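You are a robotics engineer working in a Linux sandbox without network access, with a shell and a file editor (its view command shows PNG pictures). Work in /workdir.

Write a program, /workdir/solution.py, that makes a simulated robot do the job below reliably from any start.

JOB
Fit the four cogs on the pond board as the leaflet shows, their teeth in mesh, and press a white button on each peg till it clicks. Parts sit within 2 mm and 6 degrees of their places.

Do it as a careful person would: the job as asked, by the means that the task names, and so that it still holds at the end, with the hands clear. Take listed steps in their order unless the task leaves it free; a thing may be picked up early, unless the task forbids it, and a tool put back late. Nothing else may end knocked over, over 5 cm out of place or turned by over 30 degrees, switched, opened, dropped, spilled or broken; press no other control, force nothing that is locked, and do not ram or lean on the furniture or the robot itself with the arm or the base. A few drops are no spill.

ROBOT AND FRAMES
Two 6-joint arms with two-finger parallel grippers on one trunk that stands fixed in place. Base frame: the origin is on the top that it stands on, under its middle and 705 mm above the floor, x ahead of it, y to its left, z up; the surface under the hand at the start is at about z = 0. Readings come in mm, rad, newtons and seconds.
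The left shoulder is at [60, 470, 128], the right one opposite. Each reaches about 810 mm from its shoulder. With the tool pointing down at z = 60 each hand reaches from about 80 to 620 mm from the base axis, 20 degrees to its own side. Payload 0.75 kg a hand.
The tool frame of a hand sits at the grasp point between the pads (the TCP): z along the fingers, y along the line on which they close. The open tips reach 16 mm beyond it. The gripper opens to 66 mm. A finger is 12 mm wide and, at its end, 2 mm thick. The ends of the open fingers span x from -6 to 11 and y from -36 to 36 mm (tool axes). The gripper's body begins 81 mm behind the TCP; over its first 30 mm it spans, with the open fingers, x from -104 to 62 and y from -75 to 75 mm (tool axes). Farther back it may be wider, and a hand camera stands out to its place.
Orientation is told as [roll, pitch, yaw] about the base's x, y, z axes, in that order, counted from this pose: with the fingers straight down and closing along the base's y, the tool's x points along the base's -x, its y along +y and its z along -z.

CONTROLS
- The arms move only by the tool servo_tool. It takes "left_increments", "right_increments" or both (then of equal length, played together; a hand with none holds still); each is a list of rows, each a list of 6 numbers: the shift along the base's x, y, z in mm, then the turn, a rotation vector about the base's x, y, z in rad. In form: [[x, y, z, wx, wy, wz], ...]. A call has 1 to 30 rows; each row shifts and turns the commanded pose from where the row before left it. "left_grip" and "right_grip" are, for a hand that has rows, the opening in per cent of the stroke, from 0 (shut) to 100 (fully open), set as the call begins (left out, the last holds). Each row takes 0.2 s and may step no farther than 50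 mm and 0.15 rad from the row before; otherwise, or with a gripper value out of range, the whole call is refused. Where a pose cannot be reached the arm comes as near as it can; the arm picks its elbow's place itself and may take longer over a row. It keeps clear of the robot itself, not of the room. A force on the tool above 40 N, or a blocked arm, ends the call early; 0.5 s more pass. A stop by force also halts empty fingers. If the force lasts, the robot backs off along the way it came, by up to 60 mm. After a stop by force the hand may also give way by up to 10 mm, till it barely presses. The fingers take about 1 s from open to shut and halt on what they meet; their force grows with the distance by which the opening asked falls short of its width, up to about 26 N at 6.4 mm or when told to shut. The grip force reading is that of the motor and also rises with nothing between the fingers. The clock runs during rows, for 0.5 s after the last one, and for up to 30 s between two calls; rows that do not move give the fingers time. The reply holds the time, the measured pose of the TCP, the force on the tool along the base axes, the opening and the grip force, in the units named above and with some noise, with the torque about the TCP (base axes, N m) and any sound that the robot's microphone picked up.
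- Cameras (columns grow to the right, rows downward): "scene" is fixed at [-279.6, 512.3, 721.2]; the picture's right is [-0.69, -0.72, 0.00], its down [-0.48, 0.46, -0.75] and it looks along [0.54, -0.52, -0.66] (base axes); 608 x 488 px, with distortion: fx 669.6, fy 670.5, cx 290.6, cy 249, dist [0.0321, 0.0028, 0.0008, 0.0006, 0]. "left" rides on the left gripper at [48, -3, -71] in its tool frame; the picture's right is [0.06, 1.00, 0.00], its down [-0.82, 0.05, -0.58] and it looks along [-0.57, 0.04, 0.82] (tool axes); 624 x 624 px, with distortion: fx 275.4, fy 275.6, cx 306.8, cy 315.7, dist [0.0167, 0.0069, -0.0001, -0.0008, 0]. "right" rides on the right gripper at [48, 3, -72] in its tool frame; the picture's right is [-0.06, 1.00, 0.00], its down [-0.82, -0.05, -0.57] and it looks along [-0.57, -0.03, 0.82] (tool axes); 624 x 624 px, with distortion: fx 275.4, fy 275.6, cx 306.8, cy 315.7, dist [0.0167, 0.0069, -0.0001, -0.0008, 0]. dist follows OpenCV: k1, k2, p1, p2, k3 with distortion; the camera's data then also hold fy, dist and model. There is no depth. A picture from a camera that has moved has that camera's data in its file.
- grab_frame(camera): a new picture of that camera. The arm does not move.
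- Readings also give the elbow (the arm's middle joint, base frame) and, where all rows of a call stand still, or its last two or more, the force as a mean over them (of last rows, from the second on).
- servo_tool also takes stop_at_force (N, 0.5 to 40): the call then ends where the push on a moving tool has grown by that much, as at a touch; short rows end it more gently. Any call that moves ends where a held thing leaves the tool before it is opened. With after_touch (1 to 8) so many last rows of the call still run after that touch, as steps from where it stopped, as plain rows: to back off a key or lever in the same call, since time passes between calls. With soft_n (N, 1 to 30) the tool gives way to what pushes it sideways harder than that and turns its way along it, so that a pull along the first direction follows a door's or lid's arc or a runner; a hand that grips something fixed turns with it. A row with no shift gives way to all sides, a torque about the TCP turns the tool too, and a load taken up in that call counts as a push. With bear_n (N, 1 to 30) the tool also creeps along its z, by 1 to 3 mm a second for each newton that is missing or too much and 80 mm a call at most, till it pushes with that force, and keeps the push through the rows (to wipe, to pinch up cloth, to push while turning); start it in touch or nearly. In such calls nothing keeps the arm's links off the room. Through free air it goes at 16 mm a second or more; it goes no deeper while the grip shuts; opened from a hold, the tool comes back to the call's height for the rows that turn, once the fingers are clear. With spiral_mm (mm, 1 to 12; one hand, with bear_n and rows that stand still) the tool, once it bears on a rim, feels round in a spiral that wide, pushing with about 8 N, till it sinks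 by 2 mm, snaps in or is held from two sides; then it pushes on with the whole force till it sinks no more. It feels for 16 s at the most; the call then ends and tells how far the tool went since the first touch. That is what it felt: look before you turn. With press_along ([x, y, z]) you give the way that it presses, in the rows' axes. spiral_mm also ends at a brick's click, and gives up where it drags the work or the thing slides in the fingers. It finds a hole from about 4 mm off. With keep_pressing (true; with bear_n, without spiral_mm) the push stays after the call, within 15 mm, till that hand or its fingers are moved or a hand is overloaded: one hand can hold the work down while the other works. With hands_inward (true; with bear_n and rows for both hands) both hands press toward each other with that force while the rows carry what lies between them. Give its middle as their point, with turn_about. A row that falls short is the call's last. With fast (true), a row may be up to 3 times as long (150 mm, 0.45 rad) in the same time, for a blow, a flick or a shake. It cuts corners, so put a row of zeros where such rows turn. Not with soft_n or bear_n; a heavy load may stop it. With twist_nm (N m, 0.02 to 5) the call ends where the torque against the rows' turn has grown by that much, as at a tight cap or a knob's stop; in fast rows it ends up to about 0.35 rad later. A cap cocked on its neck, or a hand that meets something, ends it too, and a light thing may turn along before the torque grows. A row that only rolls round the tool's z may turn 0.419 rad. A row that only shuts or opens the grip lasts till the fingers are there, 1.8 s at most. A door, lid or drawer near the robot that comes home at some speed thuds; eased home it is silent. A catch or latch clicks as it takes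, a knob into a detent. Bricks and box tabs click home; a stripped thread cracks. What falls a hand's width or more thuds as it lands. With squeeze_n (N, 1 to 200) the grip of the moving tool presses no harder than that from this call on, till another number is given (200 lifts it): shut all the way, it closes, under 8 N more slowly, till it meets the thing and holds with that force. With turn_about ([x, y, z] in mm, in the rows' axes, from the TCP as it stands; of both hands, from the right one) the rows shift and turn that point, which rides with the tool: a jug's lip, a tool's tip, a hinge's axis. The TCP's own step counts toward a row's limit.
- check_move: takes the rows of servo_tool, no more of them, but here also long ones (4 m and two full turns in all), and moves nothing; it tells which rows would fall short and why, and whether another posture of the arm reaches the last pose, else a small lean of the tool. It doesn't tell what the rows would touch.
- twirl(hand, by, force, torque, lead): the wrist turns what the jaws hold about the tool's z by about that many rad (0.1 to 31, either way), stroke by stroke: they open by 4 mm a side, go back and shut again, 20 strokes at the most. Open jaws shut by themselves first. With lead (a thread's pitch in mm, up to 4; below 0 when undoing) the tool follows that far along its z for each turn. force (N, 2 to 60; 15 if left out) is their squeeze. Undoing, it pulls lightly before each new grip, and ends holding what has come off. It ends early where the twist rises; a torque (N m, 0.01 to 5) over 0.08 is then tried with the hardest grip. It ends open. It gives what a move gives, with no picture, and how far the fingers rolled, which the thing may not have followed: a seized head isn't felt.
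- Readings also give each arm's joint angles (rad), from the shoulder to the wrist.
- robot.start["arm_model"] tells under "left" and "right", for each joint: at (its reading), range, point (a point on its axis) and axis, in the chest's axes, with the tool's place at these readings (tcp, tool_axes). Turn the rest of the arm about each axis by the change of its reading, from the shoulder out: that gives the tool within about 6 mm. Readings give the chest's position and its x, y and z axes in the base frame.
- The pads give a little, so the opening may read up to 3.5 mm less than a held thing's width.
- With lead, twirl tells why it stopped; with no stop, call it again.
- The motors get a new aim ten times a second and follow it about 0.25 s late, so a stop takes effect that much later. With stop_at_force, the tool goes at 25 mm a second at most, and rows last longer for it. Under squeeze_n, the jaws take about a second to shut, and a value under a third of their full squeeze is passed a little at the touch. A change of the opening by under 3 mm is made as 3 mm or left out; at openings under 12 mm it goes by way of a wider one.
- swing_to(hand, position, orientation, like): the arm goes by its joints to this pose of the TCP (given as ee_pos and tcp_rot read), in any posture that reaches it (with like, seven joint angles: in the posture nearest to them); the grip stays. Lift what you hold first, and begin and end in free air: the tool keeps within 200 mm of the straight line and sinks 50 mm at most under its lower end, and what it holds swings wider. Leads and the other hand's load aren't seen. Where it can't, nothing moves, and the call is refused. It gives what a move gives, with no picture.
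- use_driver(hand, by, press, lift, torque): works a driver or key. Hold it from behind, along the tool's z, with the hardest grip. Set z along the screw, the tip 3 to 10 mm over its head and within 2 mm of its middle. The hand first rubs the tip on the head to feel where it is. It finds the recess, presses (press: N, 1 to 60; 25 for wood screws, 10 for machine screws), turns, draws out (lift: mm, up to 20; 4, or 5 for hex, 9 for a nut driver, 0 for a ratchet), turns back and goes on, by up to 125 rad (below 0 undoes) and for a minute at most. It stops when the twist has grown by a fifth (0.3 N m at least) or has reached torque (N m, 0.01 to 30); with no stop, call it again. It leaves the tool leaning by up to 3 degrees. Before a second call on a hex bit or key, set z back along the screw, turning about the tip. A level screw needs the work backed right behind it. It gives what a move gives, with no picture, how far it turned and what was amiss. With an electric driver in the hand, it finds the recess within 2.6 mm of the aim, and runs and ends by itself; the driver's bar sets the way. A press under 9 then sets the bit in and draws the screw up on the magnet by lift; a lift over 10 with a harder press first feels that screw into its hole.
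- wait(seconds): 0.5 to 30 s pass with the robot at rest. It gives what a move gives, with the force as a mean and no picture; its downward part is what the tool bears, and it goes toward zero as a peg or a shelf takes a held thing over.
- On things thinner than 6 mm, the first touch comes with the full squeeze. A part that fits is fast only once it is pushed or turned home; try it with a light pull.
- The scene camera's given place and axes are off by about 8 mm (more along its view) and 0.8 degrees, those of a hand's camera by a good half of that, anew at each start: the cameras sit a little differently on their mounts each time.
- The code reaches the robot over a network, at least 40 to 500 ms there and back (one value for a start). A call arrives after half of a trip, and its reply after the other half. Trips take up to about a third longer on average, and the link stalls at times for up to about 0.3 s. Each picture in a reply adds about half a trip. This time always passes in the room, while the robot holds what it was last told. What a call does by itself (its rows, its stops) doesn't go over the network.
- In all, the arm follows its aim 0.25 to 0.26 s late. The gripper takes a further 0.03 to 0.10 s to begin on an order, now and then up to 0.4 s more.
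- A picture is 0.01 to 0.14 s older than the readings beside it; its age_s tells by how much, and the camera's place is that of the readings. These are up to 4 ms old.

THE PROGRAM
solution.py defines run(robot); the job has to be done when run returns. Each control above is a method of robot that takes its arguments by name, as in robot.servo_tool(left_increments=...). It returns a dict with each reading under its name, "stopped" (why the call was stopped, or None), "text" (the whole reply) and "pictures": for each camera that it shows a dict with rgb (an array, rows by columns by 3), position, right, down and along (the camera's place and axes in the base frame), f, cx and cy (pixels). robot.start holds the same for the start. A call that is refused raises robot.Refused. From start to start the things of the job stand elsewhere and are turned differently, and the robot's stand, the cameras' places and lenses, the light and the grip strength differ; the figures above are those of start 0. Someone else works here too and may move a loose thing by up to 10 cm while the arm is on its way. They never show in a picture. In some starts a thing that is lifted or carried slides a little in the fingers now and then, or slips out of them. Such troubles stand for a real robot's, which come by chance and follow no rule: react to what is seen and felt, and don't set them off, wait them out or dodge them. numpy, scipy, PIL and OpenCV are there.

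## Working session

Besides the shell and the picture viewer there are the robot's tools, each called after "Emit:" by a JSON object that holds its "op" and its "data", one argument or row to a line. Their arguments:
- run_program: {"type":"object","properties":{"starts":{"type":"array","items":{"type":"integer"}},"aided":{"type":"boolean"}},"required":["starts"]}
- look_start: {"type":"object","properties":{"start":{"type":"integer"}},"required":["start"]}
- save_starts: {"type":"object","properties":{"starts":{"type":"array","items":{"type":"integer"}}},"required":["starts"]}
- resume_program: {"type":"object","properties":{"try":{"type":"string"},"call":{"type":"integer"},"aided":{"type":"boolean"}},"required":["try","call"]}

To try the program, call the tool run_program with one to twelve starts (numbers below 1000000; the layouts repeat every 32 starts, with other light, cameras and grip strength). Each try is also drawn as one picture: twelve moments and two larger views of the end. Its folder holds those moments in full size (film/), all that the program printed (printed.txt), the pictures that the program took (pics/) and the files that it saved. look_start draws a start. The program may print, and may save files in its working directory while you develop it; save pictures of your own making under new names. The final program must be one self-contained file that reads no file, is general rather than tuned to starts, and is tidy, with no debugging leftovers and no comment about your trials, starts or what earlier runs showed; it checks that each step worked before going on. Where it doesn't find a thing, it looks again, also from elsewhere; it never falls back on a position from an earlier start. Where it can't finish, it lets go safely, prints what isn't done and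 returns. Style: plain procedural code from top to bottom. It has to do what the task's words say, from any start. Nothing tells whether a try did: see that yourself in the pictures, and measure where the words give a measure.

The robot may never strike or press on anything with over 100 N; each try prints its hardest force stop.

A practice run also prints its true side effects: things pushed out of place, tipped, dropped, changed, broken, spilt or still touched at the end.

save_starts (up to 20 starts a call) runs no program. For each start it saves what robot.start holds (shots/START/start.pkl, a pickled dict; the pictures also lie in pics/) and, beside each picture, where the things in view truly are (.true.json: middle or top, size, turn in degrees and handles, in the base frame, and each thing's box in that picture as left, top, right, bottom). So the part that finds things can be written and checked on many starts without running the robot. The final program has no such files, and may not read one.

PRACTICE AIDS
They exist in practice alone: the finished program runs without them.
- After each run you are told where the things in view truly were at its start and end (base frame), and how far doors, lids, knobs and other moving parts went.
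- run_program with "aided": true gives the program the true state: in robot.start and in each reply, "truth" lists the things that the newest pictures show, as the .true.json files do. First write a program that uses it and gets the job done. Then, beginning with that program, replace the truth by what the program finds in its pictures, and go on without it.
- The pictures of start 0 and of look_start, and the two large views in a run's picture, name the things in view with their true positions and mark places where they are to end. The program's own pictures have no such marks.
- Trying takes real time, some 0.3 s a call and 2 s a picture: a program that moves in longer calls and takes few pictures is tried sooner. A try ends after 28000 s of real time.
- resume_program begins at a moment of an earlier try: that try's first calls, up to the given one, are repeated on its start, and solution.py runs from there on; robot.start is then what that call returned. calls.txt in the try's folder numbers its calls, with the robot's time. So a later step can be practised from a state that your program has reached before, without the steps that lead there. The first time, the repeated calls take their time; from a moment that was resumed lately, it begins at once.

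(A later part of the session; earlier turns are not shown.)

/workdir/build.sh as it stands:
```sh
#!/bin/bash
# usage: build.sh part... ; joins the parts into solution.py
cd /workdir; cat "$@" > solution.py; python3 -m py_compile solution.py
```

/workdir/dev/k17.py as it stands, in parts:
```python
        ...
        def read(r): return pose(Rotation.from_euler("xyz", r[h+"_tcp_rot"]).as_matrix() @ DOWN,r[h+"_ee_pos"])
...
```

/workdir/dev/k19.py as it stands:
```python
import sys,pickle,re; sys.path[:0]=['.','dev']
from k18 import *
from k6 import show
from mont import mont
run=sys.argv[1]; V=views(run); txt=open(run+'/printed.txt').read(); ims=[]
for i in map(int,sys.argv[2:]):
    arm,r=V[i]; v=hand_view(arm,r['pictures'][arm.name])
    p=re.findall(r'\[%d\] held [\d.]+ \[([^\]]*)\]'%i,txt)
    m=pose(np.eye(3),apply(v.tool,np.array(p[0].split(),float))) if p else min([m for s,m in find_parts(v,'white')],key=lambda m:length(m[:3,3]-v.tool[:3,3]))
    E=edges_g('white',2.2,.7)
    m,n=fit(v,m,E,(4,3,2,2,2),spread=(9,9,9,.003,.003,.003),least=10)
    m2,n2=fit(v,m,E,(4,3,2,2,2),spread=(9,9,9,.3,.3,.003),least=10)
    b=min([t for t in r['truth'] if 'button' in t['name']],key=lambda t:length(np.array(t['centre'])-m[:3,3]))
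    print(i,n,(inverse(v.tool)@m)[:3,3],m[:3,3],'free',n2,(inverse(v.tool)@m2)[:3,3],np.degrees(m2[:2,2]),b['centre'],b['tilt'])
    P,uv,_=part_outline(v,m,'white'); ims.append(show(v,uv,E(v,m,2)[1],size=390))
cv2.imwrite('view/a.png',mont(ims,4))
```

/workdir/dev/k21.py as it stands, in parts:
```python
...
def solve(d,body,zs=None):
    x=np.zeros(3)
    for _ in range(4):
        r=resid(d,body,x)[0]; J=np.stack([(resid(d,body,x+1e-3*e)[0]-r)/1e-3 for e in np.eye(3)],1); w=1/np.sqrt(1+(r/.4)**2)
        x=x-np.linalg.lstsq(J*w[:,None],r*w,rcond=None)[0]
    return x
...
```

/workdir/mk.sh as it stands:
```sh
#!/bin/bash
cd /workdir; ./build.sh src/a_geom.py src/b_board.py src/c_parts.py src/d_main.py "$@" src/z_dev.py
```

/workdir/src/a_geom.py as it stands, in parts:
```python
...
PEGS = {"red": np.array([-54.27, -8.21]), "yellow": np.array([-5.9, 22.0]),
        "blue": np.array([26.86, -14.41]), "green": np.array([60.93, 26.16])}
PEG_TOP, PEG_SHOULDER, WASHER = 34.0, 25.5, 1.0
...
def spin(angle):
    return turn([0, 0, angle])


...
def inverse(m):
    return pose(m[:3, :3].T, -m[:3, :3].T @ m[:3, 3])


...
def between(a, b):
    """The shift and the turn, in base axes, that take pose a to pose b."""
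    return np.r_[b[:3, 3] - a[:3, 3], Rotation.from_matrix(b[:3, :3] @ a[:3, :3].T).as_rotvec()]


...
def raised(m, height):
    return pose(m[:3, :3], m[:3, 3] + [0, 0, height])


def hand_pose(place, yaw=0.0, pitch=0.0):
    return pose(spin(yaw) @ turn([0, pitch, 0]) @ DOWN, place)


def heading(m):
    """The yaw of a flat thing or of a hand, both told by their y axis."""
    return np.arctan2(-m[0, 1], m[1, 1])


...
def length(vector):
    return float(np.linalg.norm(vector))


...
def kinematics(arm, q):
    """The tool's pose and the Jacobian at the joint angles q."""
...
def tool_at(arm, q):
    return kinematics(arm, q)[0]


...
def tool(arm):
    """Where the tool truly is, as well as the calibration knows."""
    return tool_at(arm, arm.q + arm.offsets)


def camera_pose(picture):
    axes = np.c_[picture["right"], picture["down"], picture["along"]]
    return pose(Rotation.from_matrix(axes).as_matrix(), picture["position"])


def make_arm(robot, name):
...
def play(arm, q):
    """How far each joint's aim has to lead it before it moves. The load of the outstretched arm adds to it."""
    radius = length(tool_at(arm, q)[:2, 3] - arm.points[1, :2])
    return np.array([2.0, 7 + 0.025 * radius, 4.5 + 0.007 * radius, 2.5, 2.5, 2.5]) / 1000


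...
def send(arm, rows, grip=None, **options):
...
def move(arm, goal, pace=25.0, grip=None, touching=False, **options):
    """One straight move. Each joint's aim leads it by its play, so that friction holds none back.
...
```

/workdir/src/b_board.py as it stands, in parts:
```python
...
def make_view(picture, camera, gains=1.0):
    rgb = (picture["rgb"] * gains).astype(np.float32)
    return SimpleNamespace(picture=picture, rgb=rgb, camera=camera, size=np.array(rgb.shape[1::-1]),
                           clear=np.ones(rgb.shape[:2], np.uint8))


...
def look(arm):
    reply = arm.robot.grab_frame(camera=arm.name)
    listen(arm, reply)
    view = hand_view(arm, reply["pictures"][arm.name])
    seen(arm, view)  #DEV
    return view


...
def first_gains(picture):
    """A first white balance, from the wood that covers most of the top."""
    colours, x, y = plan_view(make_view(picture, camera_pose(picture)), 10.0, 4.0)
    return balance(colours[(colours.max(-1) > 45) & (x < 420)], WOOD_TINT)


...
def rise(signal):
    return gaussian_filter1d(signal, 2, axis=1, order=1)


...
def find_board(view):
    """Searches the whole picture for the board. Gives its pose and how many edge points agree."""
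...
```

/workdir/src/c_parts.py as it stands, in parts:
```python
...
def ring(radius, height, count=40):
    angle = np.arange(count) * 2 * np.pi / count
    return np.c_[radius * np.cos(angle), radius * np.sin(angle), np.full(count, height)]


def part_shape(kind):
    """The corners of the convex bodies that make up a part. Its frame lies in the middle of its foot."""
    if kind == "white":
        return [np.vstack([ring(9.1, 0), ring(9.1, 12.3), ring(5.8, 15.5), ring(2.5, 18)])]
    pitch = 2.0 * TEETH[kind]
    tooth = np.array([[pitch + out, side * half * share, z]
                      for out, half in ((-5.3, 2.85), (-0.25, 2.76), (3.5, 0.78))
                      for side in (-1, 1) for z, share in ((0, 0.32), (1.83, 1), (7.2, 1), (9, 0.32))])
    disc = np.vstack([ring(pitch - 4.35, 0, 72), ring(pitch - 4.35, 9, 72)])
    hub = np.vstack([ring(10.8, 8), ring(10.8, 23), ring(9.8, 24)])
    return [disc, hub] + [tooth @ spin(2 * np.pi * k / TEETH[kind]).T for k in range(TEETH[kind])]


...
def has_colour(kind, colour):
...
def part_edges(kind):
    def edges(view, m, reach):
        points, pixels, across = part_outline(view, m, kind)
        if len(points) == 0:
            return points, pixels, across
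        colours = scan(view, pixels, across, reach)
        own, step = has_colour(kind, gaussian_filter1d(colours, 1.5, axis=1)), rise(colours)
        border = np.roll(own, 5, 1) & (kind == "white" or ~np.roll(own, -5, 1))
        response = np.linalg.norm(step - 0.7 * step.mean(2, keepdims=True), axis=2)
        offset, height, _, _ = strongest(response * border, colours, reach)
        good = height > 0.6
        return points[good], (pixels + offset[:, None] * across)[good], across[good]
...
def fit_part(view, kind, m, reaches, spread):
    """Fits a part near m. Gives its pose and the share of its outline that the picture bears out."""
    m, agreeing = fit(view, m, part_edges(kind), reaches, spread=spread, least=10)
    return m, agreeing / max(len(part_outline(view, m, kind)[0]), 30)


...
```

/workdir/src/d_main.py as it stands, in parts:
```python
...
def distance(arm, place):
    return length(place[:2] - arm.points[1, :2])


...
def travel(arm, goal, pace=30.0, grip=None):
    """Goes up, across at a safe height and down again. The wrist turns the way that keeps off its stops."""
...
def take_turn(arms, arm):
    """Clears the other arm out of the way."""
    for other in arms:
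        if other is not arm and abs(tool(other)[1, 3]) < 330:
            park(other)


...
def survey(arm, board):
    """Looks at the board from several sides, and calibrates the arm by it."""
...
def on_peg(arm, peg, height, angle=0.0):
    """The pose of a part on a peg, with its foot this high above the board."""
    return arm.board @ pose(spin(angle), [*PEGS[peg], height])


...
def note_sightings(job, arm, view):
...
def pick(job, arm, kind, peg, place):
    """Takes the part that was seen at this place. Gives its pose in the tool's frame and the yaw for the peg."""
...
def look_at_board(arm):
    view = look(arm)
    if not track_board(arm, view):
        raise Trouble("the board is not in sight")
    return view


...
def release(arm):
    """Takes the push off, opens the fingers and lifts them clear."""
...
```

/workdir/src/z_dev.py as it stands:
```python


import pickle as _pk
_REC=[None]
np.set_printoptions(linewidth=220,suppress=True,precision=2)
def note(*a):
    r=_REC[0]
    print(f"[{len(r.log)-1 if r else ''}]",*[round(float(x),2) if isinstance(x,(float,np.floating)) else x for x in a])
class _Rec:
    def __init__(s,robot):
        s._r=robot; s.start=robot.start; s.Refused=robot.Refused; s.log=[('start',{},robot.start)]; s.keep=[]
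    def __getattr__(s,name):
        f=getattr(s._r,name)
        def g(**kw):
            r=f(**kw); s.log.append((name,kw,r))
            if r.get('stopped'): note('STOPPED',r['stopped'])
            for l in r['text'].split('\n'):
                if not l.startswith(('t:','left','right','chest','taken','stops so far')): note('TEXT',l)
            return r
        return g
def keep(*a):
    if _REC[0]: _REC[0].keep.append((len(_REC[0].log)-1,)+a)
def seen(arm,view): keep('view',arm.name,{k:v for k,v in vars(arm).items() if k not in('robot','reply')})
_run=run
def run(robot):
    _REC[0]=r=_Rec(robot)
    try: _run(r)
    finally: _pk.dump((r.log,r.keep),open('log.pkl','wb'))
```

View /workdir/start0/pics/000_scene.png

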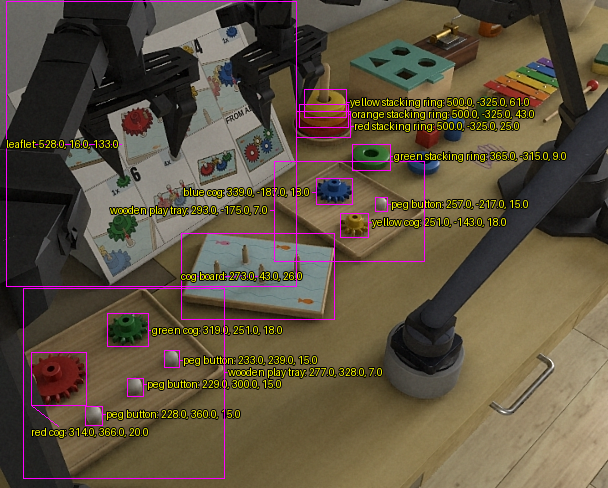

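```bash
cd /workdir && grep -n "bear_n\|spiral\|soft_n\|stop_at_force" -r src dev/*.py runs/*/solution.py | head -20; cat src/x_exp3.py | head -80; cat dev/k6.py dev/crop.py dev/mont.py
```

```text
def truth(reply,name):
    return [t for t in reply['truth'] if t['name']==name]
def survey(arm,board):
    views,boards=[],[]
    v=board[:2,3]-arm.points[0][:2]; az=np.arctan2(v[1],v[0])
    for r,z,yaw,pitch in((500,170,0,0),(530,130,-0.8,0.1),(520,120,0.8,-0.1),(470,110,0,-0.2)):
        p=[*(arm.points[0][:2]+v*min(1,r/length(v))),z]
        move(arm,hand_pose(p,yaw+az/2,pitch),grip=66)
        view=look(arm); m=track_board(view,board); keep('survey',arm.name,view,m)
        if m is not None: board=m; views.append(view); boards.append(m)
    return calibrate(arm,views,boards)
def run(robot):
    L,R=make_arm(robot,'left'),make_arm(robot,'right')
    pic=robot.start['pictures']['scene']
    board,n=find_board(make_view(pic,camera_pose(pic),first_gains(pic))); note('scene board',n,board[:3,3],np.degrees(heading(board)))
    move(R,hand_pose([260,-300,200]))
    st=robot.start
    for arm,names,sg in((L,('peg button','green cog','red cog'),1),(R,('peg button','yellow cog','blue cog'),-1)):
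        survey(arm,board)
        for name in names:
            c=np.array(max(truth(st,name),key=lambda t:sg*t['centre'][1])['centre'])
            for z,yaw,pitch in((110,0,0),(62,0,0),(65,1.2,-.4),(62,-1.2,0),(60,-1.2,.4),(70,0,-.55))[:6 if 'peg' in name else 4]:
                move(arm,hand_pose([c[0],c[1],z],yaw,pitch),grip=66); keep('view',name,look(arm),c)
            move(arm,hand_pose([c[0],c[1],110]))
        move(arm,hand_pose([260,sg*300,200]))
import sys,pickle; sys.path[:0]=['.','dev']
from solution import *
import solution as S
from mont import mont
from scipy.optimize import least_squares as lsq
np.set_printoptions(precision=2,suppress=True,linewidth=200)
def show(view,uv,q=None,z=4,pad=15,size=460):
    lo=np.maximum(uv.min(0)-pad,0).astype(int); hi=(uv.max(0)+pad).astype(int)
    c=view.rgb[lo[1]:hi[1],lo[0]:hi[0],::-1]*(.7+.3*view.clear[lo[1]:hi[1],lo[0]:hi[0],None])
    z=size/max(c.shape[:2]); im=(255*np.clip(c/255.,0,1)**.6).astype(np.uint8); im=cv2.resize(im,None,fx=z,fy=z,interpolation=cv2.INTER_CUBIC)
    for pp,c in((q,(0,255,255)),(uv,(255,0,255))):
        if pp is not None:
            for p in (pp-lo+.5)*z-.5: cv2.circle(im,(int(round(p[0])),int(round(p[1]))),1,c,-1)
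    return im
if __name__=='__main__':
  log,kp=pickle.load(open('runs/006_start1/log.pkl','rb'))
  arm=make_arm(SimpleNamespace(start=log[0][2]),'left')
  arm.mount=inverse(kp[0][3].tool)@kp[0][3].camera
  v=kp[0][3]; arm.offsets=joints_for(arm,v.tool,v.q)-v.q
  def V(i):
    arm.width=[r for n,k,r in log[:kp[i][0]] if n=='servo_tool'][-1]['left_gripper_width']; arm.q=kp[i][3].q
    return hand_view(arm,kp[i][3].picture)
  ims=[]
  for i,kind,c in [(0,'red',(318,358,6,73)),(1,'red',(318,358,6,73)),(2,'red',(318,356,6,73)),(12,'red',(289,99,19,126)),(13,'red',(289,99,19,126)),(14,'red',(289,99,19,126)),(15,'green',(314,243,6,35)),(16,'green',(314,243,6,35)),(17,'green',(314,243,6,35)),(30,'white',(231,357,6,0)),(31,'white',(231,357,6,0)),(32,'white',(231,357,6,0))]:
    v=V(i); best=(None,-1)
    for k in range(4 if kind!='white' else 1):
        m,n=fit(v,pose(spin(np.radians(c[3])+k*np.pi/2/TEETH.get(kind,1)),c[:3]),part_edges(kind),(14,10,6,4,2,2),spread=(20,20,20,*([.1,.1,1] if kind!='white' else [.01,.01,.01])),least=10)
        if n>best[1]: best=m,n
    m,n=best; P,uv,_=part_outline(v,m,kind); e=part_edges(kind)(v,m,2)
    print(i,kind,n,len(P),m[:3,3],np.degrees(m[:2,2]),np.degrees(heading(m)).round(1),'tool',(inverse(v.tool)@m)[:3,3],'board',(inverse(kp[i][4])@m)[:3,3] if len(kp[i])>4 and kp[i][4] is not None else '')
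    ims.append(show(v,uv,e[1]))
  cv2.imwrite('view/a.png',mont(ims,4))
import sys,pickle; sys.path[:0]=['.','dev']
import numpy as np,cv2
from mont import mont
log,kp=pickle.load(open(sys.argv[1]+'/log.pkl','rb'))
box=[int(v) for v in sys.argv[2].split(',')]; z=float(sys.argv[3])
ims=[]
for i in map(int,sys.argv[4:]):
    while log[i][0]!='grab_frame': i+=1
    im=(255*(log[i][2]['pictures'][log[i][1]['camera']]['rgb'][box[1]:box[3],box[0]:box[2],::-1]/255.)**.6).astype(np.uint8); im=cv2.resize(im,None,fx=z,fy=z,interpolation=cv2.INTER_CUBIC); cv2.putText(im,str(i),(3,14),0,.5,(0,255,255)); ims.append(im)
cv2.imwrite('view/a.png',mont(ims,4))
import sys,cv2,numpy as np
def mont(ims,cols,scale=1.0):
    ims=[cv2.resize(i,None,fx=scale,fy=scale,interpolation=cv2.INTER_AREA if scale<1 else cv2.INTER_CUBIC) for i in ims]
    h=max(i.shape[0] for i in ims); w=max(i.shape[1] for i in ims)
    rows=(len(ims)+cols-1)//cols
    out=np.zeros((rows*h,cols*w,3),np.uint8)
    for k,i in enumerate(ims):
        out[k//cols*h:k//cols*h+i.shape[0],k%cols*w:k%cols*w+i.shape[1]]=i
    return out
if __name__=='__main__':
    o,cols,scale=sys.argv[1],int(sys.argv[2]),float(sys.argv[3])
    ims=[]
    for f in sys.argv[4:]:
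        i=cv2.imread(f); cv2.putText(i,f[-30:],(3,14),0,0.5,(0,255,255),1); ims.append(i)
    cv2.imwrite(o,mont(ims,cols,scale))
```

```bash
cd /workdir && cat runs/010_start4/printed.txt | sed 's/  */ /g' | sed -n '/===== white/,$p' | head -120; python3 - <<'E'
import pickle
log,kp=pickle.load(open('/workdir/runs/010_start4/log.pkl','rb'))
print(log[5][2]['text'])
print(log[0][2]['arm_model']['left'])
E
```

```text
[172] ===== white right green 0.94 [ 249.08 -210.8 6.39]
[178] parts white [(np.float64(0.89), [250.3, -211.8, 6.7])]
[178] plan [ 0. 0. 27.76]
[181] parts white [(np.float64(0.94), [250.3, -211.1, 7.7])]
[183] at grasp [-0.52 -0.42 -0.94] [ 2.48 0.4 18.06]
[184] width 16.8
[186] held 1.0 [ 1.47 -0.07 18.54] [-1.01 -0.07 0.48 -0.01 -0.04 0. ]
[190] board 356 [-0.11 0.53 -0.23 -0.05 0.02 -0.04]
[190] held 0.89 [ 1.66 -0.02 18.19] [ 0.19 0.05 -0.35 0.02 0.03 0. ]
[192] board 306 [-0.3 0.01 0.1 -0.08 0.02 0.02]
[192] held 1.02 [ 1.55 -0.07 18.53] [-0.11 -0.04 0.34 -0.03 -0.04 0. ]
[199] lag 29.0 [-0.49 -0.32 1.69] [0.12 0.07 0.08] [-2.8, -2.3, 2.4]
[200] board 296 [ 0.24 -0.06 0.06 -0.04 0.03 0. ]
[200] seat white 0.95 [ 0.53 -0.15 30.91] [0.71 0.1 ] 0.0
[205] board 434 [-0.06 -0.34 -0.23 0.07 -0.01 -0.04]
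[205] seat white 1.0 [ 0.48 -0.68 29.8 ] [ 0.29 -0.5 ] -0.04
[210] press [ 0.44 -1.31 -0.37] [1.9, 3.3, 5.7]
[212] press 3 [ 0.95 -0.91 -0.56] [7.6, 11.0, 14.0]
[213] TEXT heard: snap
[213] press 6 [ 1.16 -0.8 -1.24] [6.4, 9.9, 14.5]
[218] board 416 [-0.24 0.4 -0.09 0.03 0.01 0.03]
[218] seat white 1.0 [ 0.2 -0.51 28.88] [ 0.08 -0.35] 0.02
[218] ===== white left red 0.92 [245.43 240.27 7.44]
[223] parts white [(np.float64(0.92), [246.2, 240.9, 7.1]), (np.float64(0.89), [241.9, 301.6, 7.4]), (np.float64(0.89), [239.6, 362.1, 7.2])]
[223] plan [ 0. 0. -26.3]
[226] parts white [(np.float64(0.92), [246.6, 241.6, 8.1]), (np.float64(0.9), [242.1, 301.5, 8.7]), (np.float64(0.87), [240.6, 364.0, 5.9]), (np.float64(0.25), [454.4, 371.6, 5.9])]
[229] at grasp [ 0.02 0.22 -0.39] [ 3.08 -0.16 18.6 ]
[230] width 16.8
[232] held 0.92 [ 2.53 0.19 18.88] [-0.55 0.19 0.28 0.02 -0.04 0.01]
[236] board 384 [ 0.72 -1.12 0.34 -0.05 -0.02 0.05]
[236] held 0.87 [ 2.76 0.21 18.64] [ 0.23 0.02 -0.24 0.01 -0.01 -0.01]
[238] board 362 [-0.09 0.26 0.08 -0.02 0.02 -0. ]
[238] held 0.86 [ 2.88 0.21 18.53] [ 0.12 -0. -0.11 -0.02 -0.01 -0. ]
[245] lag 29.0 [-0.23 0.74 1.65] [-0.13 0.15 -0.12] [0.9, -1.7, 4.0]
[246] board 330 [ 0.22 -0.13 -0.08 -0.01 -0.01 0.05]
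[246] seat white 0.83 [-0.65 -0.88 31.29] [-0.24 0.06] -0.04
[251] board 484 [-0.33 -0.26 -0.16 -0.03 0.01 -0.07]
[251] seat white 1.0 [-0.42 -0.81 30.43] [0.25 0.22] -0.05
[256] press [-1.56 -0.01 0.82] [1.8, -2.3, 3.8]
[258] press 3 [-1.26 -0.51 -0.07] [2.9, -5.0, 13.4]
[259] press 6 [-1.15 -1.31 -0.35] [2.5, -5.2, 14.4]
[260] press 9 [-1.14 -1.4 -0.55] [1.9, -5.2, 16.9]
[261] press 12 [-1.24 -1.4 -0.54] [1.6, -2.6, 18.6]
[262] press 15 [-1.23 -1.3 -0.54] [0.5, -2.2, 21.5]
[263] press 18 [-1.22 -1.2 -0.53] [-1.6, 0.3, 24.7]
[264] press 21 [-1.22 -1.19 -0.53] [-1.9, 1.9, 30.2]
[265] press 24 [-1.11 -1.19 -0.52] [-4.0, 3.6, 33.7]
[270] board 494 [-0.28 -0.05 0.08 0. -0.03 -0.01]
[270] seat white 1.0 [-0.68 -0.69 30.18] [0.2 0.37] -0.13
[276] press [-0.36 -0.49 0.65] [0.8, -1.9, 2.9]
[278] press 3 [-0.35 -0.9 -0.14] [3.0, -3.2, 12.9]
[279] press 6 [-0.04 -1.69 -0.42] [2.1, -4.2, 12.9]
[280] press 9 [-0.03 -1.89 -0.61] [3.9, -6.0, 16.6]
[281] press 12 [-0.12 -1.79 -0.61] [2.4, -4.2, 18.1]
[282] press 15 [-0.11 -1.79 -0.6 ] [-0.6, 0.9, 22.1]
[283] press 18 [-0.11 -1.68 -0.59] [-0.8, -1.7, 25.3]
[284] press 21 [-0.1 -1.68 -0.59] [-1.1, -0.3, 27.4]
[285] press 24 [-0.1 -1.68 -0.69] [-4.3, 4.2, 30.9]
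[286] press 27 [ 0.01 -1.57 -0.68] [-3.0, 2.8, 34.7]
[291] board 491 [ 0.44 -0.06 -0.26 -0.01 -0.01 -0.03]
[291] seat white 1.0 [-0.6 -0.69 29.04] [0.06 0.14] -0.08
[295] press [ 0.99 -0.79 -0.72] [-0.5, -0.8, 3.2]
[297] press 3 [ 1.09 -0.89 -0.82] [-0.6, 0.4, 11.6]
[298] press 6 [ 1.59 -1.78 -0.6 ] [2.7, -3.4, 16.2]
[299] TEXT heard: snap
[299] press 9 [ 1.39 -1.68 -0.7 ] [-1.0, -0.3, 20.4]
[304] board 494 [-0.04 -0.12 0.04 -0.03 0. -0.01]
[304] seat white 1.0 [-0.35 -0.77 29.31] [ 0.09 -0.15] -0.07
[304] ===== white left yellow 0.89 [241.2 300.85 7.19]
[307] parts white [(np.float64(0.85), [242.2, 301.1, 7.2]), (np.float64(0.85), [239.9, 361.6, 7.4])]
[307] plan [ 0. 0. -26.32]
[310] parts white [(np.float64(0.93), [242.6, 301.7, 8.3]), (np.float64(0.88), [240.3, 361.9, 8.5])]
[312] at grasp [-0.03 -1.05 -0.68] [ 2.97 1.08 18.32]
[313] width 16.8
[315] held 0.94 [ 2.96 0.12 18.55] [-0. 0.12 0.23 0.06 -0.06 -0.01]
[319] board 355 [-0.18 0.55 0.05 0.04 0.04 -0.05]
[319] held 0.92 [ 3.31 0.16 18.31] [ 0.35 0.03 -0.24 0.03 -0.01 0. ]
[321] board 278 [ 0.34 0.11 0.34 -0.03 0.04 0.04]
[321] held 1.0 [ 3.33 0.16 18.4 ] [ 0.02 0. 0.09 0.03 -0.04 -0. ]
[324] lag 29.0 [ 0.08 0.62 -0.29] [ 0.36 -0.01 -0.2 ] [1.4, -3.1, 4.1]
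[325] board 244 [ 0.12 -0. -0.08 0. -0.01 0.01]
[325] seat white 0.98 [-0.37 -0.25 29.24] [-0.65 -0.3 ] 0.04
[330] board 435 [-0.51 -0.35 -0.34 0.01 -0.03 -0.06]
[330] seat white 0.97 [-0.48 -0.58 29.73] [-0.02 0.19] -0.15
[337] press [0.06 0.49 0.02] [2.9, -4.2, 7.7]
[339] press 3 [ 0.07 0.09 -0.17] [5.4, -7.3, 14.1]
[340] press 6 [ 0.26 -0.6 -0.16] [2.0, -3.6, 12.8]
[341] press 9 [ 0.37 -1.2 -0.25] [4.4, -5.8, 17.9]
[342] press 12 [ 0.38 -1.11 -0.24] [4.0, -5.4, 18.7]
[343] press 15 [ 0.28 -1.11 -0.23] [3.4, -4.8, 20.6]
[344] press 18 [ 0.29 -1.01 -0.22] [1.8, -3.8, 22.4]
[345] press 21 [ 0.29 -1.01 -0.22] [-1.5, 4.4, 22.7]
[346] press 24 [ 0.29 -1.01 -0.22] [-0.6, 0.5, 29.9]
[347] press 27 [ 0.3 -0.91 -0.22] [-0.7, 1.4, 32.3]
[348] press 30 [ 0.31 -0.91 -0.2 ] [-0.6, 0.9, 32.7]
[349] press 33 [ 0.41 -0.91 -0.2 ] [-4.6, 6.3, 35.9]
[354] board 422 [ 0.38 0.1 -0.03 -0.01 -0.01 -0.03]
[354] seat white 0.98 [-0.46 -0.79 29.92] [0. 0.12] -0.01
[360] press [0.37 1.05 0.33] [5.8, -7.7, 13.4]
[362] press 3 [0.38 1.05 0.23] [6.0, -7.7, 14.6]
[363] press 6 [0.58 0.75 0.24] [1.9, 0.9, 13.5]
[364] press 9 [0.48 0.05 0.05] [4.1, -5.7, 14.7]
[365] press 12 [ 0.48 -0.25 -0.05] [4.0, -6.1, 19.1]
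[366] press 15 [ 0.49 -0.25 -0.04] [2.8, -4.5, 21.6]
[367] press 18 [ 0.39 -0.25 -0.13] [1.4, -3.6, 22.4]
[368] press 21 [ 0.4 -0.25 -0.12] [1.5, -0.6, 25.1]
[369] press 24 [ 0.3 -0.15 -0.12] [0.1, 0.2, 28.9]
[370] press 27 [ 0.3 -0.15 -0.12] [-0.8, 2.2, 30.8]
[371] press 30 [ 0.31 -0.15 -0.11] [-2.2, 1.2, 34.0]
[376] board 424 [-0.34 -0.02 -0.04 0. -0.01 -0.01]
[376] seat white 0.97 [-0.23 -0.87 29.53] [0.39 0.95] -0.06
[381] press [0.54 0.93 0.07] [6.9, -7.9, 12.4]
[383] press 3 [0.65 0.73 0.08] [5.4, -6.4, 14.3]
[384] press 6 [0.55 0.73 0.09] [6.1, -7.6, 17.0]
[385] TEXT heard: snap
[385] press 9 [ 0.86 0.73 -0.61] [2.9, -2.8, 17.9]
[390] board 434 [ 0.32 -0.07 0.02 0.01 -0.01 -0.01]
[390] seat white 0.95 [-0.2 -0.6 28.65] [-0.07 0.55] 0.11
[390] ===== white left blue 0.84 [239.06 361.25 7.1 ]
[393] parts white [(np.float64(0.9), [240.5, 360.9, 7.2])]
taken
{'at': [0.69639, 0.08098, 0.0, 1.50884, 0.0, 1.56434, 0.69447], 'range': [[-3.05433, 3.05433], [-1.81514, 1.22173], [0.0, 0.0], [0.03491, 3.10669], [-3.05433, 3.05433], [-1.8326, 2.19911], [-3.05433, 3.05433]], 'point': [[60.0, 470.0, -48.0], [60.0, 470.0, 0.0], [60.0, 470.0, 0.0], [124.2, 416.3, 294.2], [277.6, 288.1, 290.4], [354.3, 223.9, 288.5], [353.3, 224.8, 183.8]], 'axis': [[0.0, 0.0, -1.0], [0.6415, 0.7671, 0.0], [0.0, 0.0, 0.0], [0.6415, 0.7671, 0.0], [-0.767, 0.6414, 0.019], [0.6415, 0.7671, 0.0], [0.0096, -0.008, 0.9999]], 'slides': [False, False, False, False, False, False, False], 'tcp': [352.4, 225.5, 88.8], 'tool_axes': [[-1.0, 0.0011, 0.0088], [0.0012, 1.0, 0.008], [-0.0088, 0.008, -0.9999]]}
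```

```bash
cd /workdir && python3 - <<'E'
import re
p='src/c_parts.py'; s=open(p).read()
s=s.replace("np.vstack([ring(9.1, 0), ring(9.1, 12.3), ring(5.8, 15.5), ring(2.5, 18)])","np.vstack([ring(9.05, 0), ring(9.05, 12.2), ring(7.3, 14.5), ring(4.9, 16.5), ring(1.5, 18)])")
s=s.replace("""        own, step = has_colour(kind, gaussian_filter1d(colours, 1.5, axis=1)), rise(colours)
""","""        own = has_colour(kind, gaussian_filter1d(colours, 1.5, axis=1))
        step = rise(45 * (colours / 100) ** 2.2 if kind == "white" else colours)
""")
s=s.replace("good = height > 0.6","good = height > (0.4 if kind == \"white\" else 0.6)")
open(p,'w').write(s)
E
./mk.sh && python3 dev/k19.py runs/010_start24 165 169 171 289 293 365; python3 dev/k19.py runs/010_start4 186 190 192 232 236 238 315 319
```

```text
165 64 [ 5.46 -0.1  17.  ] [ 282.51 -129.21   32.28] free 64 [ 5.36 -0.01 16.91] [-1.42 -0.92] [273.0, -118.0, 40.0] 0
169 55 [ 5.22  0.05 17.68] [363.71  62.85  68.96] free 57 [ 5.22 -0.28 17.64] [-1.6   2.38] [347.0, 78.0, 76.0] 1
171 54 [ 5.29 -0.1  17.62] [362.14  64.29  55.31] free 54 [ 5.34 -0.37 17.62] [-0.74  2.28] [346.0, 79.0, 62.0] 0
289 68 [ 6.75 -0.04 17.02] [ 356.35 -115.93   34.48] free 68 [ 6.43 -0.07 16.75] [-4.7   0.29] [347.0, -102.0, 42.0] 0
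293 59 [ 6.38 -0.02 17.96] [362.05  63.4   68.41] free 64 [ 6.1  -0.01 17.69] [-3.66 -2.33] [346.0, 78.0, 76.0] 1
365 68 [ 5.74 -0.08 18.32] [ 351.02 -119.85   31.14] free 67 [ 5.7  -0.   18.27] [-0.68 -0.95] [342.0, -106.0, 39.0] 0
186 54 [ 1.66 -0.04 17.88] [ 251.75 -209.66   31.34] free 54 [ 1.85  0.03 16.81] [-4.5   0.47] [259.0, -216.0, 39.0] 0
190 53 [ 1.51 -0.1  18.18] [368.44 -18.3   73.74] free 52 [ 1.96  0.05 16.16] [-6.85 -2.98] [378.0, -26.0, 81.0] 0
192 55 [ 1.51 -0.   18.13] [367.04 -20.88  53.9 ] free 55 [ 1.65  0.01 17.3 ] [-3.55 -0.85] [377.0, -29.0, 61.0] 0
232 62 [ 2.73  0.21 18.28] [247.32 242.19  34.1 ] free 64 [ 2.74  0.1  19.18] [5.69 1.69] [248.0, 243.0, 41.0] 0
236 56 [ 2.81  0.2  18.13] [352.98  90.    75.25] free 56 [ 2.77  0.08 18.88] [ 4.71 -0.15] [355.0, 92.0, 82.0] 1
238 55 [ 2.8   0.23 18.34] [354.12  89.52  58.04] free 55 [ 2.74  0.05 18.95] [4.04 1.29] [356.0, 91.0, 65.0] 0
315 63 [ 3.25  0.13 17.88] [242.27 300.23  34.69] free 63 [ 3.23 -0.   18.36] [2.93 1.69] [243.0, 302.0, 41.0] 0
319 62 [ 3.35  0.19 17.91] [379.21  37.62  75.01] free 64 [ 3.31  0.06 18.69] [ 4.74 -0.54] [381.0, 40.0, 82.0] 0
```

View /workdir/view/a.png

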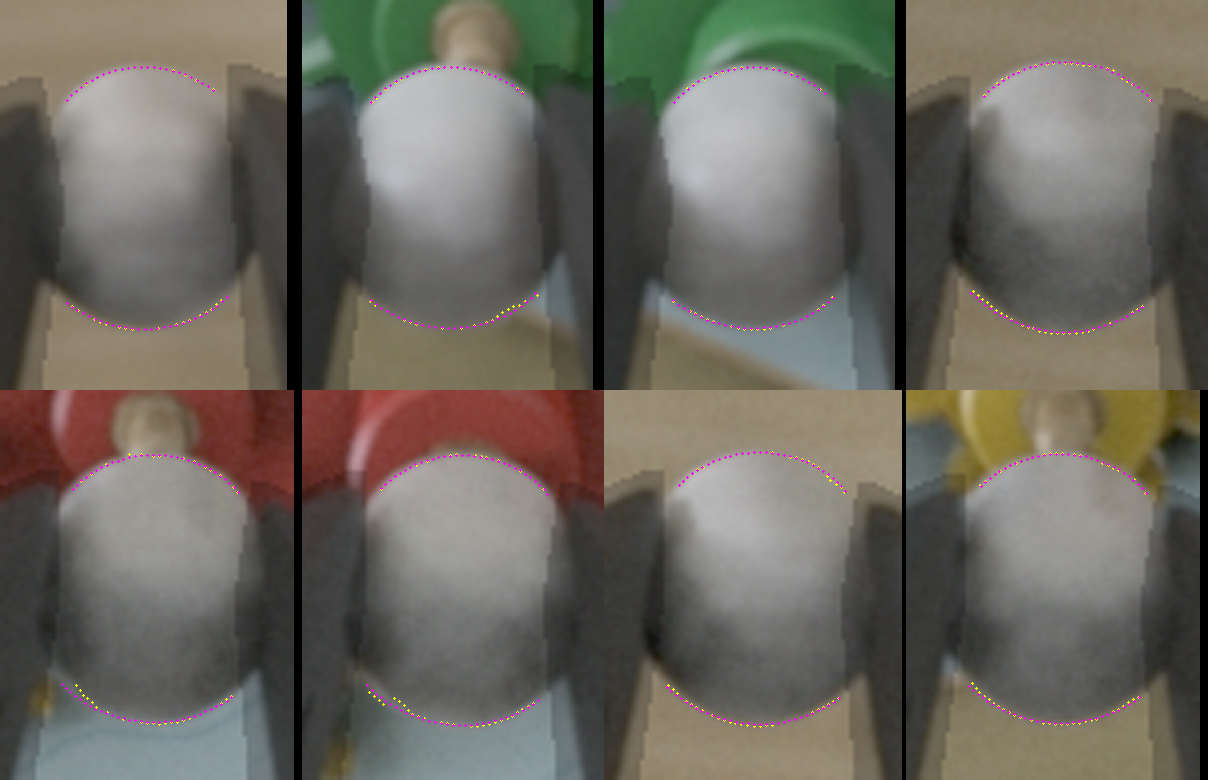

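```bash
cd /workdir && cat > src/x_exp5.py <<'E'

STIFFNESS = np.array([43, 265, 227, 10, 37, 10]) * 1000.0
FINE = [0, 1, 4]

def nudge(arm, change, rows=1):
    aim = arm.q + arm.lead
    step = between(tool_at(arm, aim), tool_at(arm, aim + change))
    reply = send(arm, [step / rows] * rows + [np.zeros(6)])
    arm.lead = np.zeros(6) if reply["stopped"] else aim + change - arm.q
    return reply

def slopes(arm, point):
    m, jac = kinematics(arm, arm.q + arm.offsets)
    return jac[:3] + np.cross(jac[3:].T, m[:3, :3] @ point).T

def creep(arm, point, way, free=True):
    change = np.zeros(6)
    change[FINE] = np.linalg.solve(slopes(arm, point)[:, FINE], way)
    small = np.abs(change) * np.linalg.norm(slopes(arm, point), axis=0) < 0.12
    change[small] = 0
    edge = 0.8 * np.sign(change) * play(arm, arm.q)
    change += np.where((edge - arm.lead) * change > 0, edge - arm.lead, 0)
    return nudge(arm, change)

def truth_button(arm, place):
    r = arm.robot.log[-1][2]
    return min([t for t in r['truth'] if 'button' in t['name']], key=lambda t: np.linalg.norm(np.array(t['centre']) - place))

def foot(arm, held): return (tool(arm) @ held)[:3, 3]

def free_held(view, held):
    m, share = fit_part(view, 'white', view.tool @ held, (4, 3, 2, 2), (9, 9, 9, 0.003, 0.003, 0.003))
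    return inverse(view.tool) @ m

def run(robot):
    job = SimpleNamespace(arms=[make_arm(robot, "left"), make_arm(robot, "right")], sightings=[], done=[], angles={})
    picture = robot.start["pictures"]["scene"]
    board, _ = find_board(make_view(picture, camera_pose(picture), first_gains(picture)))
    pegs = list(PEGS)
    for arm in job.arms[::-1]:
        job.arm = arm; job.sightings = []
        take_turn(job.arms, arm)
        for view in survey(arm, board):
            note_sightings(job, arm, view)
        travel(arm, hand_pose([320, 0.5 * arm.points[1, 1], 170]))
        note_sightings(job, arm, look(arm))
        pegs.sort(key=lambda p: distance(arm, on_peg(arm, p, 0)[:3, 3]))
        side = np.sign(arm.points[1, 1])
        for nb, s in enumerate([s for s in job.sightings if s.kind == 'white' and s.place[1] * side > 50 and s.score > .6][:2]):
            peg = pegs.pop(0)
            note('=====', arm.name, peg, distance(arm, on_peg(arm, peg, 0)[:3, 3]))
            arm.clicked = False
            held, yaw = pick(job, arm, 'white', peg, s.place)
            trials = [(0, 0), (1, 0), (-1, 0), (2, 0), (-2, 0), (0, 1.5), (0, -1.5), (3, 0), (-3, 0), (0, 0)]
            for n, (dx, dy) in enumerate(trials):
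                angle = yaw - heading(on_peg(arm, peg, 0, 0) @ inverse(held))
                travel(arm, raised(on_peg(arm, peg, 0, angle), PEG_TOP + 16) @ inverse(held), pace=20)
                move(arm, raised(on_peg(arm, peg, 0, angle), PEG_TOP + 7) @ inverse(held), 5)
                view = look_at_board(arm)
                held = free_held(view, held)
                tip = on_peg(arm, peg, PEG_TOP)[:3, 3] + spin(heading(tool(arm))) @ [dx, dy, 0]
                R = spin(-heading(tool(arm)))
                tr = []
                for height in (4, 3, 2.2, 2, 2, 2):
                    way = tip + [0, 0, height] - foot(arm, held)
                    if height == 2 and length(way[:2]) < 0.3: break
                    way[2] = min(way[2], 0)
                    creep(arm, held[:3, 3], way)
                    tr.append((R @ (foot(arm, held) - tip)).round(1).tolist())
                lead0 = arm.lead.copy(); f0 = np.array(arm.reply[arm.name + '_ft_force'])
                tr2 = []; ok = False
                for k in range(10):
                    way = tip - foot(arm, held); way[2] = -1.5
                    if foot(arm, held)[2] < tip[2] + 1: way[:2] = 0
                    creep(arm, held[:3, 3], way)
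                    wind = -(slopes(arm, held[:3, 3]) @ (arm.lead - lead0))[2]
                    tr2.append(np.r_[R @ (foot(arm, held) - tip), wind].round(1).tolist())
                    if wind > 3.5: break
                    if foot(arm, held)[2] < tip[2] - 3.5: ok = True; break
                view = look(arm)
                t = truth_button(arm, tip)
                note('TRIAL', dx, dy, 'OK' if ok else 'BLOCKED', 'held', held[:3, 3], 'truth', t['centre'][2], t['tilt'], 'dF', np.array(arm.reply[arm.name + '_ft_force']) - f0, 'end', tr2[-1])
                note('   align', tr); note('   down', tr2)
                if n == len(trials) - 1 and ok:
                    break
                nudge(arm, lead0 - arm.lead)
                move(arm, raised(tool(arm), 10), 4)
            if ok:
                for k in range(12):
                    if foot(arm, held)[2] > tip[2] - 7.5 and k < 4: creep(arm, held[:3, 3], np.array([0, 0, -1.5]))
                    else: nudge(arm, -2.5 * slopes(arm, held[:3, 3])[2] / STIFFNESS)
                    note('push', k, R @ (foot(arm, held) - tip), np.array(arm.reply[arm.name + '_ft_force']) - f0)
                    if arm.clicked: break
                look(arm); t = truth_button(arm, tip)
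                note('PUSHED', arm.clicked, t['centre'][2], t['tilt'])
                nudge(arm, -arm.lead, 2)
            release(arm)
            look(arm); t = truth_button(arm, tip)
            note('END', t['centre'][2], t['tilt'])
E
./mk.sh src/x_exp5.py
```

```text
(no output)
```

Emit:
{"op": "run_program", "data": {
  "starts": [1,24],
  "aided": true
}}

```text
start 1: the program ran to its end; ended at 624 s after 561 calls; force stops 0; side effects: none; picture: runs/012_start1/film.png
truly, at the start (base frame, mm): cog board middle [290.0, 42.0, 26.0], turned -91.0 degrees; red cog middle [317.0, 355.0, 20.0], turned 73.0 degrees; yellow cog middle [252.0, -139.0, 18.0], turned 19.0 degrees; blue cog middle [339.0, -184.0, 18.0], turned 63.0 degrees; green cog middle [312.0, 240.0, 18.0], turned 35.0 degrees; peg button middle [230.0, 355.0, 15.0], turned -97.0 degrees; peg button middle [227.0, 295.0, 15.0], turned -97.0 degrees; peg button middle [226.0, 235.0, 15.0], turned -97.0 degrees; peg button middle [257.0, -213.0, 15.0], turned -91.0 degrees; wooden play tray middle [294.0, -172.0, 7.0], turned -91.0 degrees; leaflet middle [568.0, -9.0, 133.0], turned -98.0 degrees; wooden play tray middle [277.0, 319.0, 7.0], turned -97.0 degrees; teal fish ball middle [478.0, 384.0, 52.0], turned -90.0 degrees; green stacking ring middle [365.0, -315.0, 9.0], turned -90.0 degrees; green and orange spiky ball middle [579.0, 369.0, 59.0], turned 11.0 degrees; orange stacking ring middle [500.0, -325.0, 43.0], turned -90.0 degrees
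truly, at the end (base frame, mm): cog board middle [286.0, 44.0, 26.0], turned -89.0 degrees; red cog middle [317.0, 355.0, 20.0], turned 73.0 degrees; yellow cog middle [252.0, -139.0, 18.0], turned 19.0 degrees; blue cog middle [339.0, -184.0, 18.0], turned 63.0 degrees; green cog middle [312.0, 240.0, 18.0], turned 35.0 degrees; peg button middle [230.0, 355.0, 15.0], turned -97.0 degrees; peg button middle [308.0, 50.0, 54.0], turned -135.0 degrees; peg button middle [253.0, 101.0, 27.0], turned -105.0 degrees; peg button middle [318.0, -77.0, 9.0], turned -85.0 degrees; blue stacking ring middle [285.0, -370.0, 9.0], turned -90.0 degrees; red cube block middle [330.0, -440.0, 16.0], turned -90.0 degrees; blue cylinder block middle [308.0, -493.0, 19.0], turned -73.0 degrees; green stacking ring middle [365.0, -315.0, 9.0], turned -90.0 degrees; wooden play tray middle [294.0, -172.0, 7.0], turned -91.0 degrees; yellow triangle block middle [335.0, -543.0, 19.0], turned -56.0 degrees; leaflet middle [568.0, -9.0, 133.0], turned -98.0 degrees
truly, parts that move: top grey drawer slides from 0 (shut) to 296 (open) mm: 0 at the start, 0 to 0 on the way, 0 at the end; shape sorter lid turns from 0 (shut) to 115 (open) degrees: -0 at the start, -0 to -0 on the way, -0 at the end
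, 4.3]]
[474] board 503 [-0.85  0.6  -0.15  0.   -0.01  0.27]
[484] TRIAL 0 1.5 BLOCKED held [ 4.23  0.37 15.32] truth 59.0 7 dF [-3.1  2.5  1.4] end [-0.3, -0.7, 1.6, 4.6]
[484]    align [[-0.8, 0.7, 3.0], [-0.7, 0.6, 2.9], [0.4, -1.0, 2.0], [-0.1, -0.7, 1.5], [-0.2, -0.8, 1.5], [-0.2, -0.8, 1.5]]
[484]    down [[-0.2, -0.8, 1.5, 1.5], [-0.3, -0.7, 1.5, 3.0], [-0.3, -0.7, 1.6, 4.6]]
[489] board 529 [-0.13  0.18  0.03  0.02 -0.   -0.  ]
[499] TRIAL 0 -1.5 BLOCKED held [ 4.32  0.39 15.11] truth 60.0 11 dF [ 0.5 -0.7  2. ] end [0.8, 0.7, 1.8, 3.9]
[499]    align [[-0.8, -0.1, 3.8], [-0.1, 0.3, 2.5], [-0.1, 0.3, 2.5], [-0.1, 0.3, 2.4], [-0.0, 0.3, 2.4], [-0.0, 0.3, 2.4]]
[499]    down [[0.0, 0.4, 2.3, 1.4], [0.2, 0.4, 2.2, 2.8], [0.8, 0.7, 1.8, 3.9]]
[504] board 533 [-0.04 -0.24  0.13  0.01  0.01  0.01]
[514] TRIAL 3 0 BLOCKED held [ 5.27  0.29 13.43] truth 59.0 17 dF [-0.8  2.8  0.4] end [0.9, 0.3, 2.7, 4.4]
[514]    align [[-1.2, -1.0, 3.9], [-1.2, -1.0, 3.9], [-1.1, -0.9, 3.9], [0.8, 0.1, 2.9], [0.9, 0.1, 2.8], [0.8, 0.1, 2.8]]
[514]    down [[0.9, 0.2, 2.7, 1.4], [0.9, 0.2, 2.7, 2.9], [0.9, 0.3, 2.7, 4.4]]
[519] board 511 [ 0.14  0.21  0.04  0.01  0.01 -0.02]
[527] TRIAL -3 0 OK held [ 5.76  0.17 12.68] truth 57.0 30 dF [ 2.7 -3.4 -2.9] end [0.7, 0.2, -5.1, -6.8]
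[527]    align [[0.5, -0.6, 5.9], [0.5, -0.7, 5.9], [0.5, -0.6, 5.9], [-1.3, -0.5, 4.3], [-2.3, -0.4, 3.6], [-2.2, -0.5, 3.1]]
[527]    down [[0.7, 0.2, -5.1, -6.8]]
[532] board 502 [ 0.14  0.07 -0.05  0.01  0.01  0.05]
[542] TRIAL 0 0 OK held [ 2.55  0.34 18.8 ] truth 65.0 31 dF [-3.8  6.9 -0.2] end [0.7, -0.4, -3.8, 2.3]
[542]    align [[-0.2, -0.9, -0.0], [-0.5, -0.7, -0.4], [-0.6, 0.5, -1.0], [-0.9, 0.2, -1.4], [-0.2, -0.5, -1.4], [0.3, -0.4, -1.6]]
[542]    down [[0.8, -0.8, -1.8, 1.3], [1.0, -0.7, -2.7, 1.9], [0.7, -0.4, -3.8, 2.3]]
[543] push 0 [ 0.8  -0.33 -4.63] [-2.   2.4  0. ]
[544] push 1 [ 1.14 -0.72 -6.02] [-0.8  1.8  0.6]
[545] push 2 [ 0.82 -0.42 -6.83] [-1.6  4.1 -1.8]
[546] push 3 [ 1.46 -0.65 -8.12] [-3.   3.   4.6]
[547] push 4 [  0.83   0.29 -11.37] [-0.2  0.9  1.5]
[548] push 5 [  0.83   0.26 -11.46] [-0.7  0.1  6.9]
[549] push 6 [  0.83   0.26 -11.46] [-1.8  3.8  6.5]
[550] push 7 [  1.15   0.33 -11.76] [-1.8  2.2  7.6]
[551] push 8 [  1.13   0.41 -11.86] [ 2.8 -5.1 14.9]
[552] push 9 [  1.14   0.41 -12.26] [ 2.7 -4.7 15.1]
[553] push 10 [  1.09   0.5  -13.36] [ 3.1 -6.6 16.7]
[554] push 11 [  0.99   0.55 -13.76] [ 3.1 -5.8 15.9]
[555] PUSHED False 57.0 29
[561] END 54.0 0

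start 24: the program crashed; ended at 220 s after 205 calls; force stops 0; side effects: none; picture: runs/012_start24/film.png
truly, at the start (base frame, mm): cog board middle [327.0, 141.0, 26.0], turned -98.0 degrees; red cog middle [309.0, 467.0, 20.0], turned 78.0 degrees; yellow cog middle [268.0, -45.0, 18.0], turned 20.0 degrees; blue cog middle [356.0, -88.0, 18.0], turned 64.0 degrees; green cog middle [314.0, 352.0, 18.0], turned 40.0 degrees; peg button middle [223.0, 461.0, 15.0], turned -92.0 degrees; peg button middle [225.0, 401.0, 15.0], turned -92.0 degrees; peg button middle [228.0, 340.0, 15.0], turned -92.0 degrees; peg button middle [274.0, -119.0, 15.0], turned -90.0 degrees; wooden play tray middle [310.0, -77.0, 7.0], turned -90.0 degrees; wooden play tray middle [272.0, 429.0, 7.0], turned -92.0 degrees; teal fish ball middle [478.0, 484.0, 52.0], turned -90.0 degrees; green stacking ring middle [365.0, -215.0, 9.0], turned -90.0 degrees; blue stacking ring middle [285.0, -270.0, 9.0], turned -90.0 degrees; leaflet middle [596.0, 127.0, 133.0], turned -89.0 degrees; yellow stacking ring middle [500.0, -225.0, 61.0], turned -90.0 degrees
truly, at the end (base frame, mm): cog board middle [327.0, 142.0, 26.0], turned -98.0 degrees; red cog middle [309.0, 467.0, 20.0], turned 78.0 degrees; yellow cog middle [268.0, -45.0, 18.0], turned 20.0 degrees; blue cog middle [356.0, -88.0, 18.0], turned 64.0 degrees; green cog middle [314.0, 352.0, 18.0], turned 40.0 degrees; peg button middle [223.0, 461.0, 15.0], turned -92.0 degrees; peg button middle [225.0, 401.0, 15.0], turned -92.0 degrees; peg button middle [228.0, 340.0, 15.0], turned -92.0 degrees; peg button middle [326.0, 108.0, 27.0], turned 109.0 degrees; blue cylinder block middle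 [308.0, -393.0, 19.0], turned -73.0 degrees; red cube block middle [330.0, -340.0, 16.0], turned -90.0 degrees; yellow triangle block middle [335.0, -443.0, 19.0], turned -56.0 degrees; blue stacking ring middle [285.0, -270.0, 9.0], turned -90.0 degrees; wooden play tray middle [310.0, -77.0, 7.0], turned -90.0 degrees; green hexagon block middle [308.0, -499.0, 19.0], turned -39.0 degrees; shape sorter lid middle [463.0, -415.0, 89.0], turned to -0.0 degrees (shut 0.0, open 115.0)
truly, parts that move: shape sorter lid turns from 0 (shut) to 115 (open) degrees: -0 at the start, -0 to -0 on the way, -0 at the end
0.63] -98.72
[190] survey 718 [323.73 149.82  11.61] -98.87
[193] survey 751 [333.31 141.29  11.53] -99.04
[196] survey 726 [327.48 141.9   10.49] -99.26
[199] survey 717 [326.88 142.48  11.28] -99.02
[199] calib left fingers 72 worst 1.39 offs [-0.   -0.24  0.17  2.14 -1.16 -0.22] dX [ 4.18  5.55 -3.81] [0.12 0.69 0.47] board [325.8  137.93] -98.66 fing [ 4.46  5.38 -3.95]
[199] parts red []
[199] parts yellow [(0.57, [262.2, -50.8, 4.8])]
[199] parts blue []
[199] parts green [(0.83, [314.4, 348.8, 5.7])]
[199] parts white [(np.float64(0.61), [324.6, 98.5, 5.5])]
[199] parts red [(0.31, [479.9, -205.5, 17.5])]
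[199] parts yellow [(0.34, [260.2, -48.7, 1.7]), (0.31, [325.7, -428.7, 14.1])]
[199] parts blue [(0.53, [350.7, -95.3, 5.1]), (0.32, [273.7, -310.7, -19.0])]
[199] parts green [(0.29, [350.2, -143.6, 36.3])]
[199] parts white [(np.float64(0.41), [322.5, 95.6, 5.5])]
[199] parts red []
[199] parts yellow []
[199] parts blue []
[199] parts green [(0.78, [315.0, 347.2, 7.8])]
[199] parts white [(np.float64(0.48), [329.0, 99.5, 6.1])]
[199] parts red []
[199] parts yellow [(0.69, [262.8, -57.0, 0.3])]
[199] parts blue []
[199] parts green []
[199] parts white [(np.float64(0.43), [327.6, 94.9, 6.3])]
[199] parts red []
[199] parts yellow [(0.52, [262.5, -47.2, 7.8])]
[199] parts blue []
[199] parts green [(0.8, [314.9, 348.3, 6.5])]
[199] parts white [(np.float64(0.66), [326.1, 97.3, 5.1])]
[202] parts red [(0.82, [311.5, 463.6, 6.9])]
[202] parts yellow []
[202] parts blue []
[202] parts green [(0.82, [314.9, 349.1, 4.1])]
[202] parts white [(np.float64(0.89), [228.4, 338.2, 6.1]), (np.float64(0.81), [225.8, 398.3, 6.9]), (np.float64(0.4), [325.9, 91.3, 5.6])]
[202] ===== left red 383.93
[205] parts white [(np.float64(0.36), [325.1, 101.2, 7.4])]
Traceback (most recent call last):
  File "solution.py", line 1170, in run
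    try: _run(r)
         ~~~~^^^
  File "solution.py", line 1097, in run
    held, yaw = pick(job, arm, 'white', peg, s.place)
                ~~~~^^^^^^^^^^^^^^^^^^^^^^^^^^^^^^^^^
  File "solution.py", line 822, in pick
    part = nearest_part(job, arm, kind, place)
  File "solution.py", line 814, in nearest_part
    raise Trouble("the part is not where it was seen")
<run_path>.Trouble: the part is not where it was seen
```

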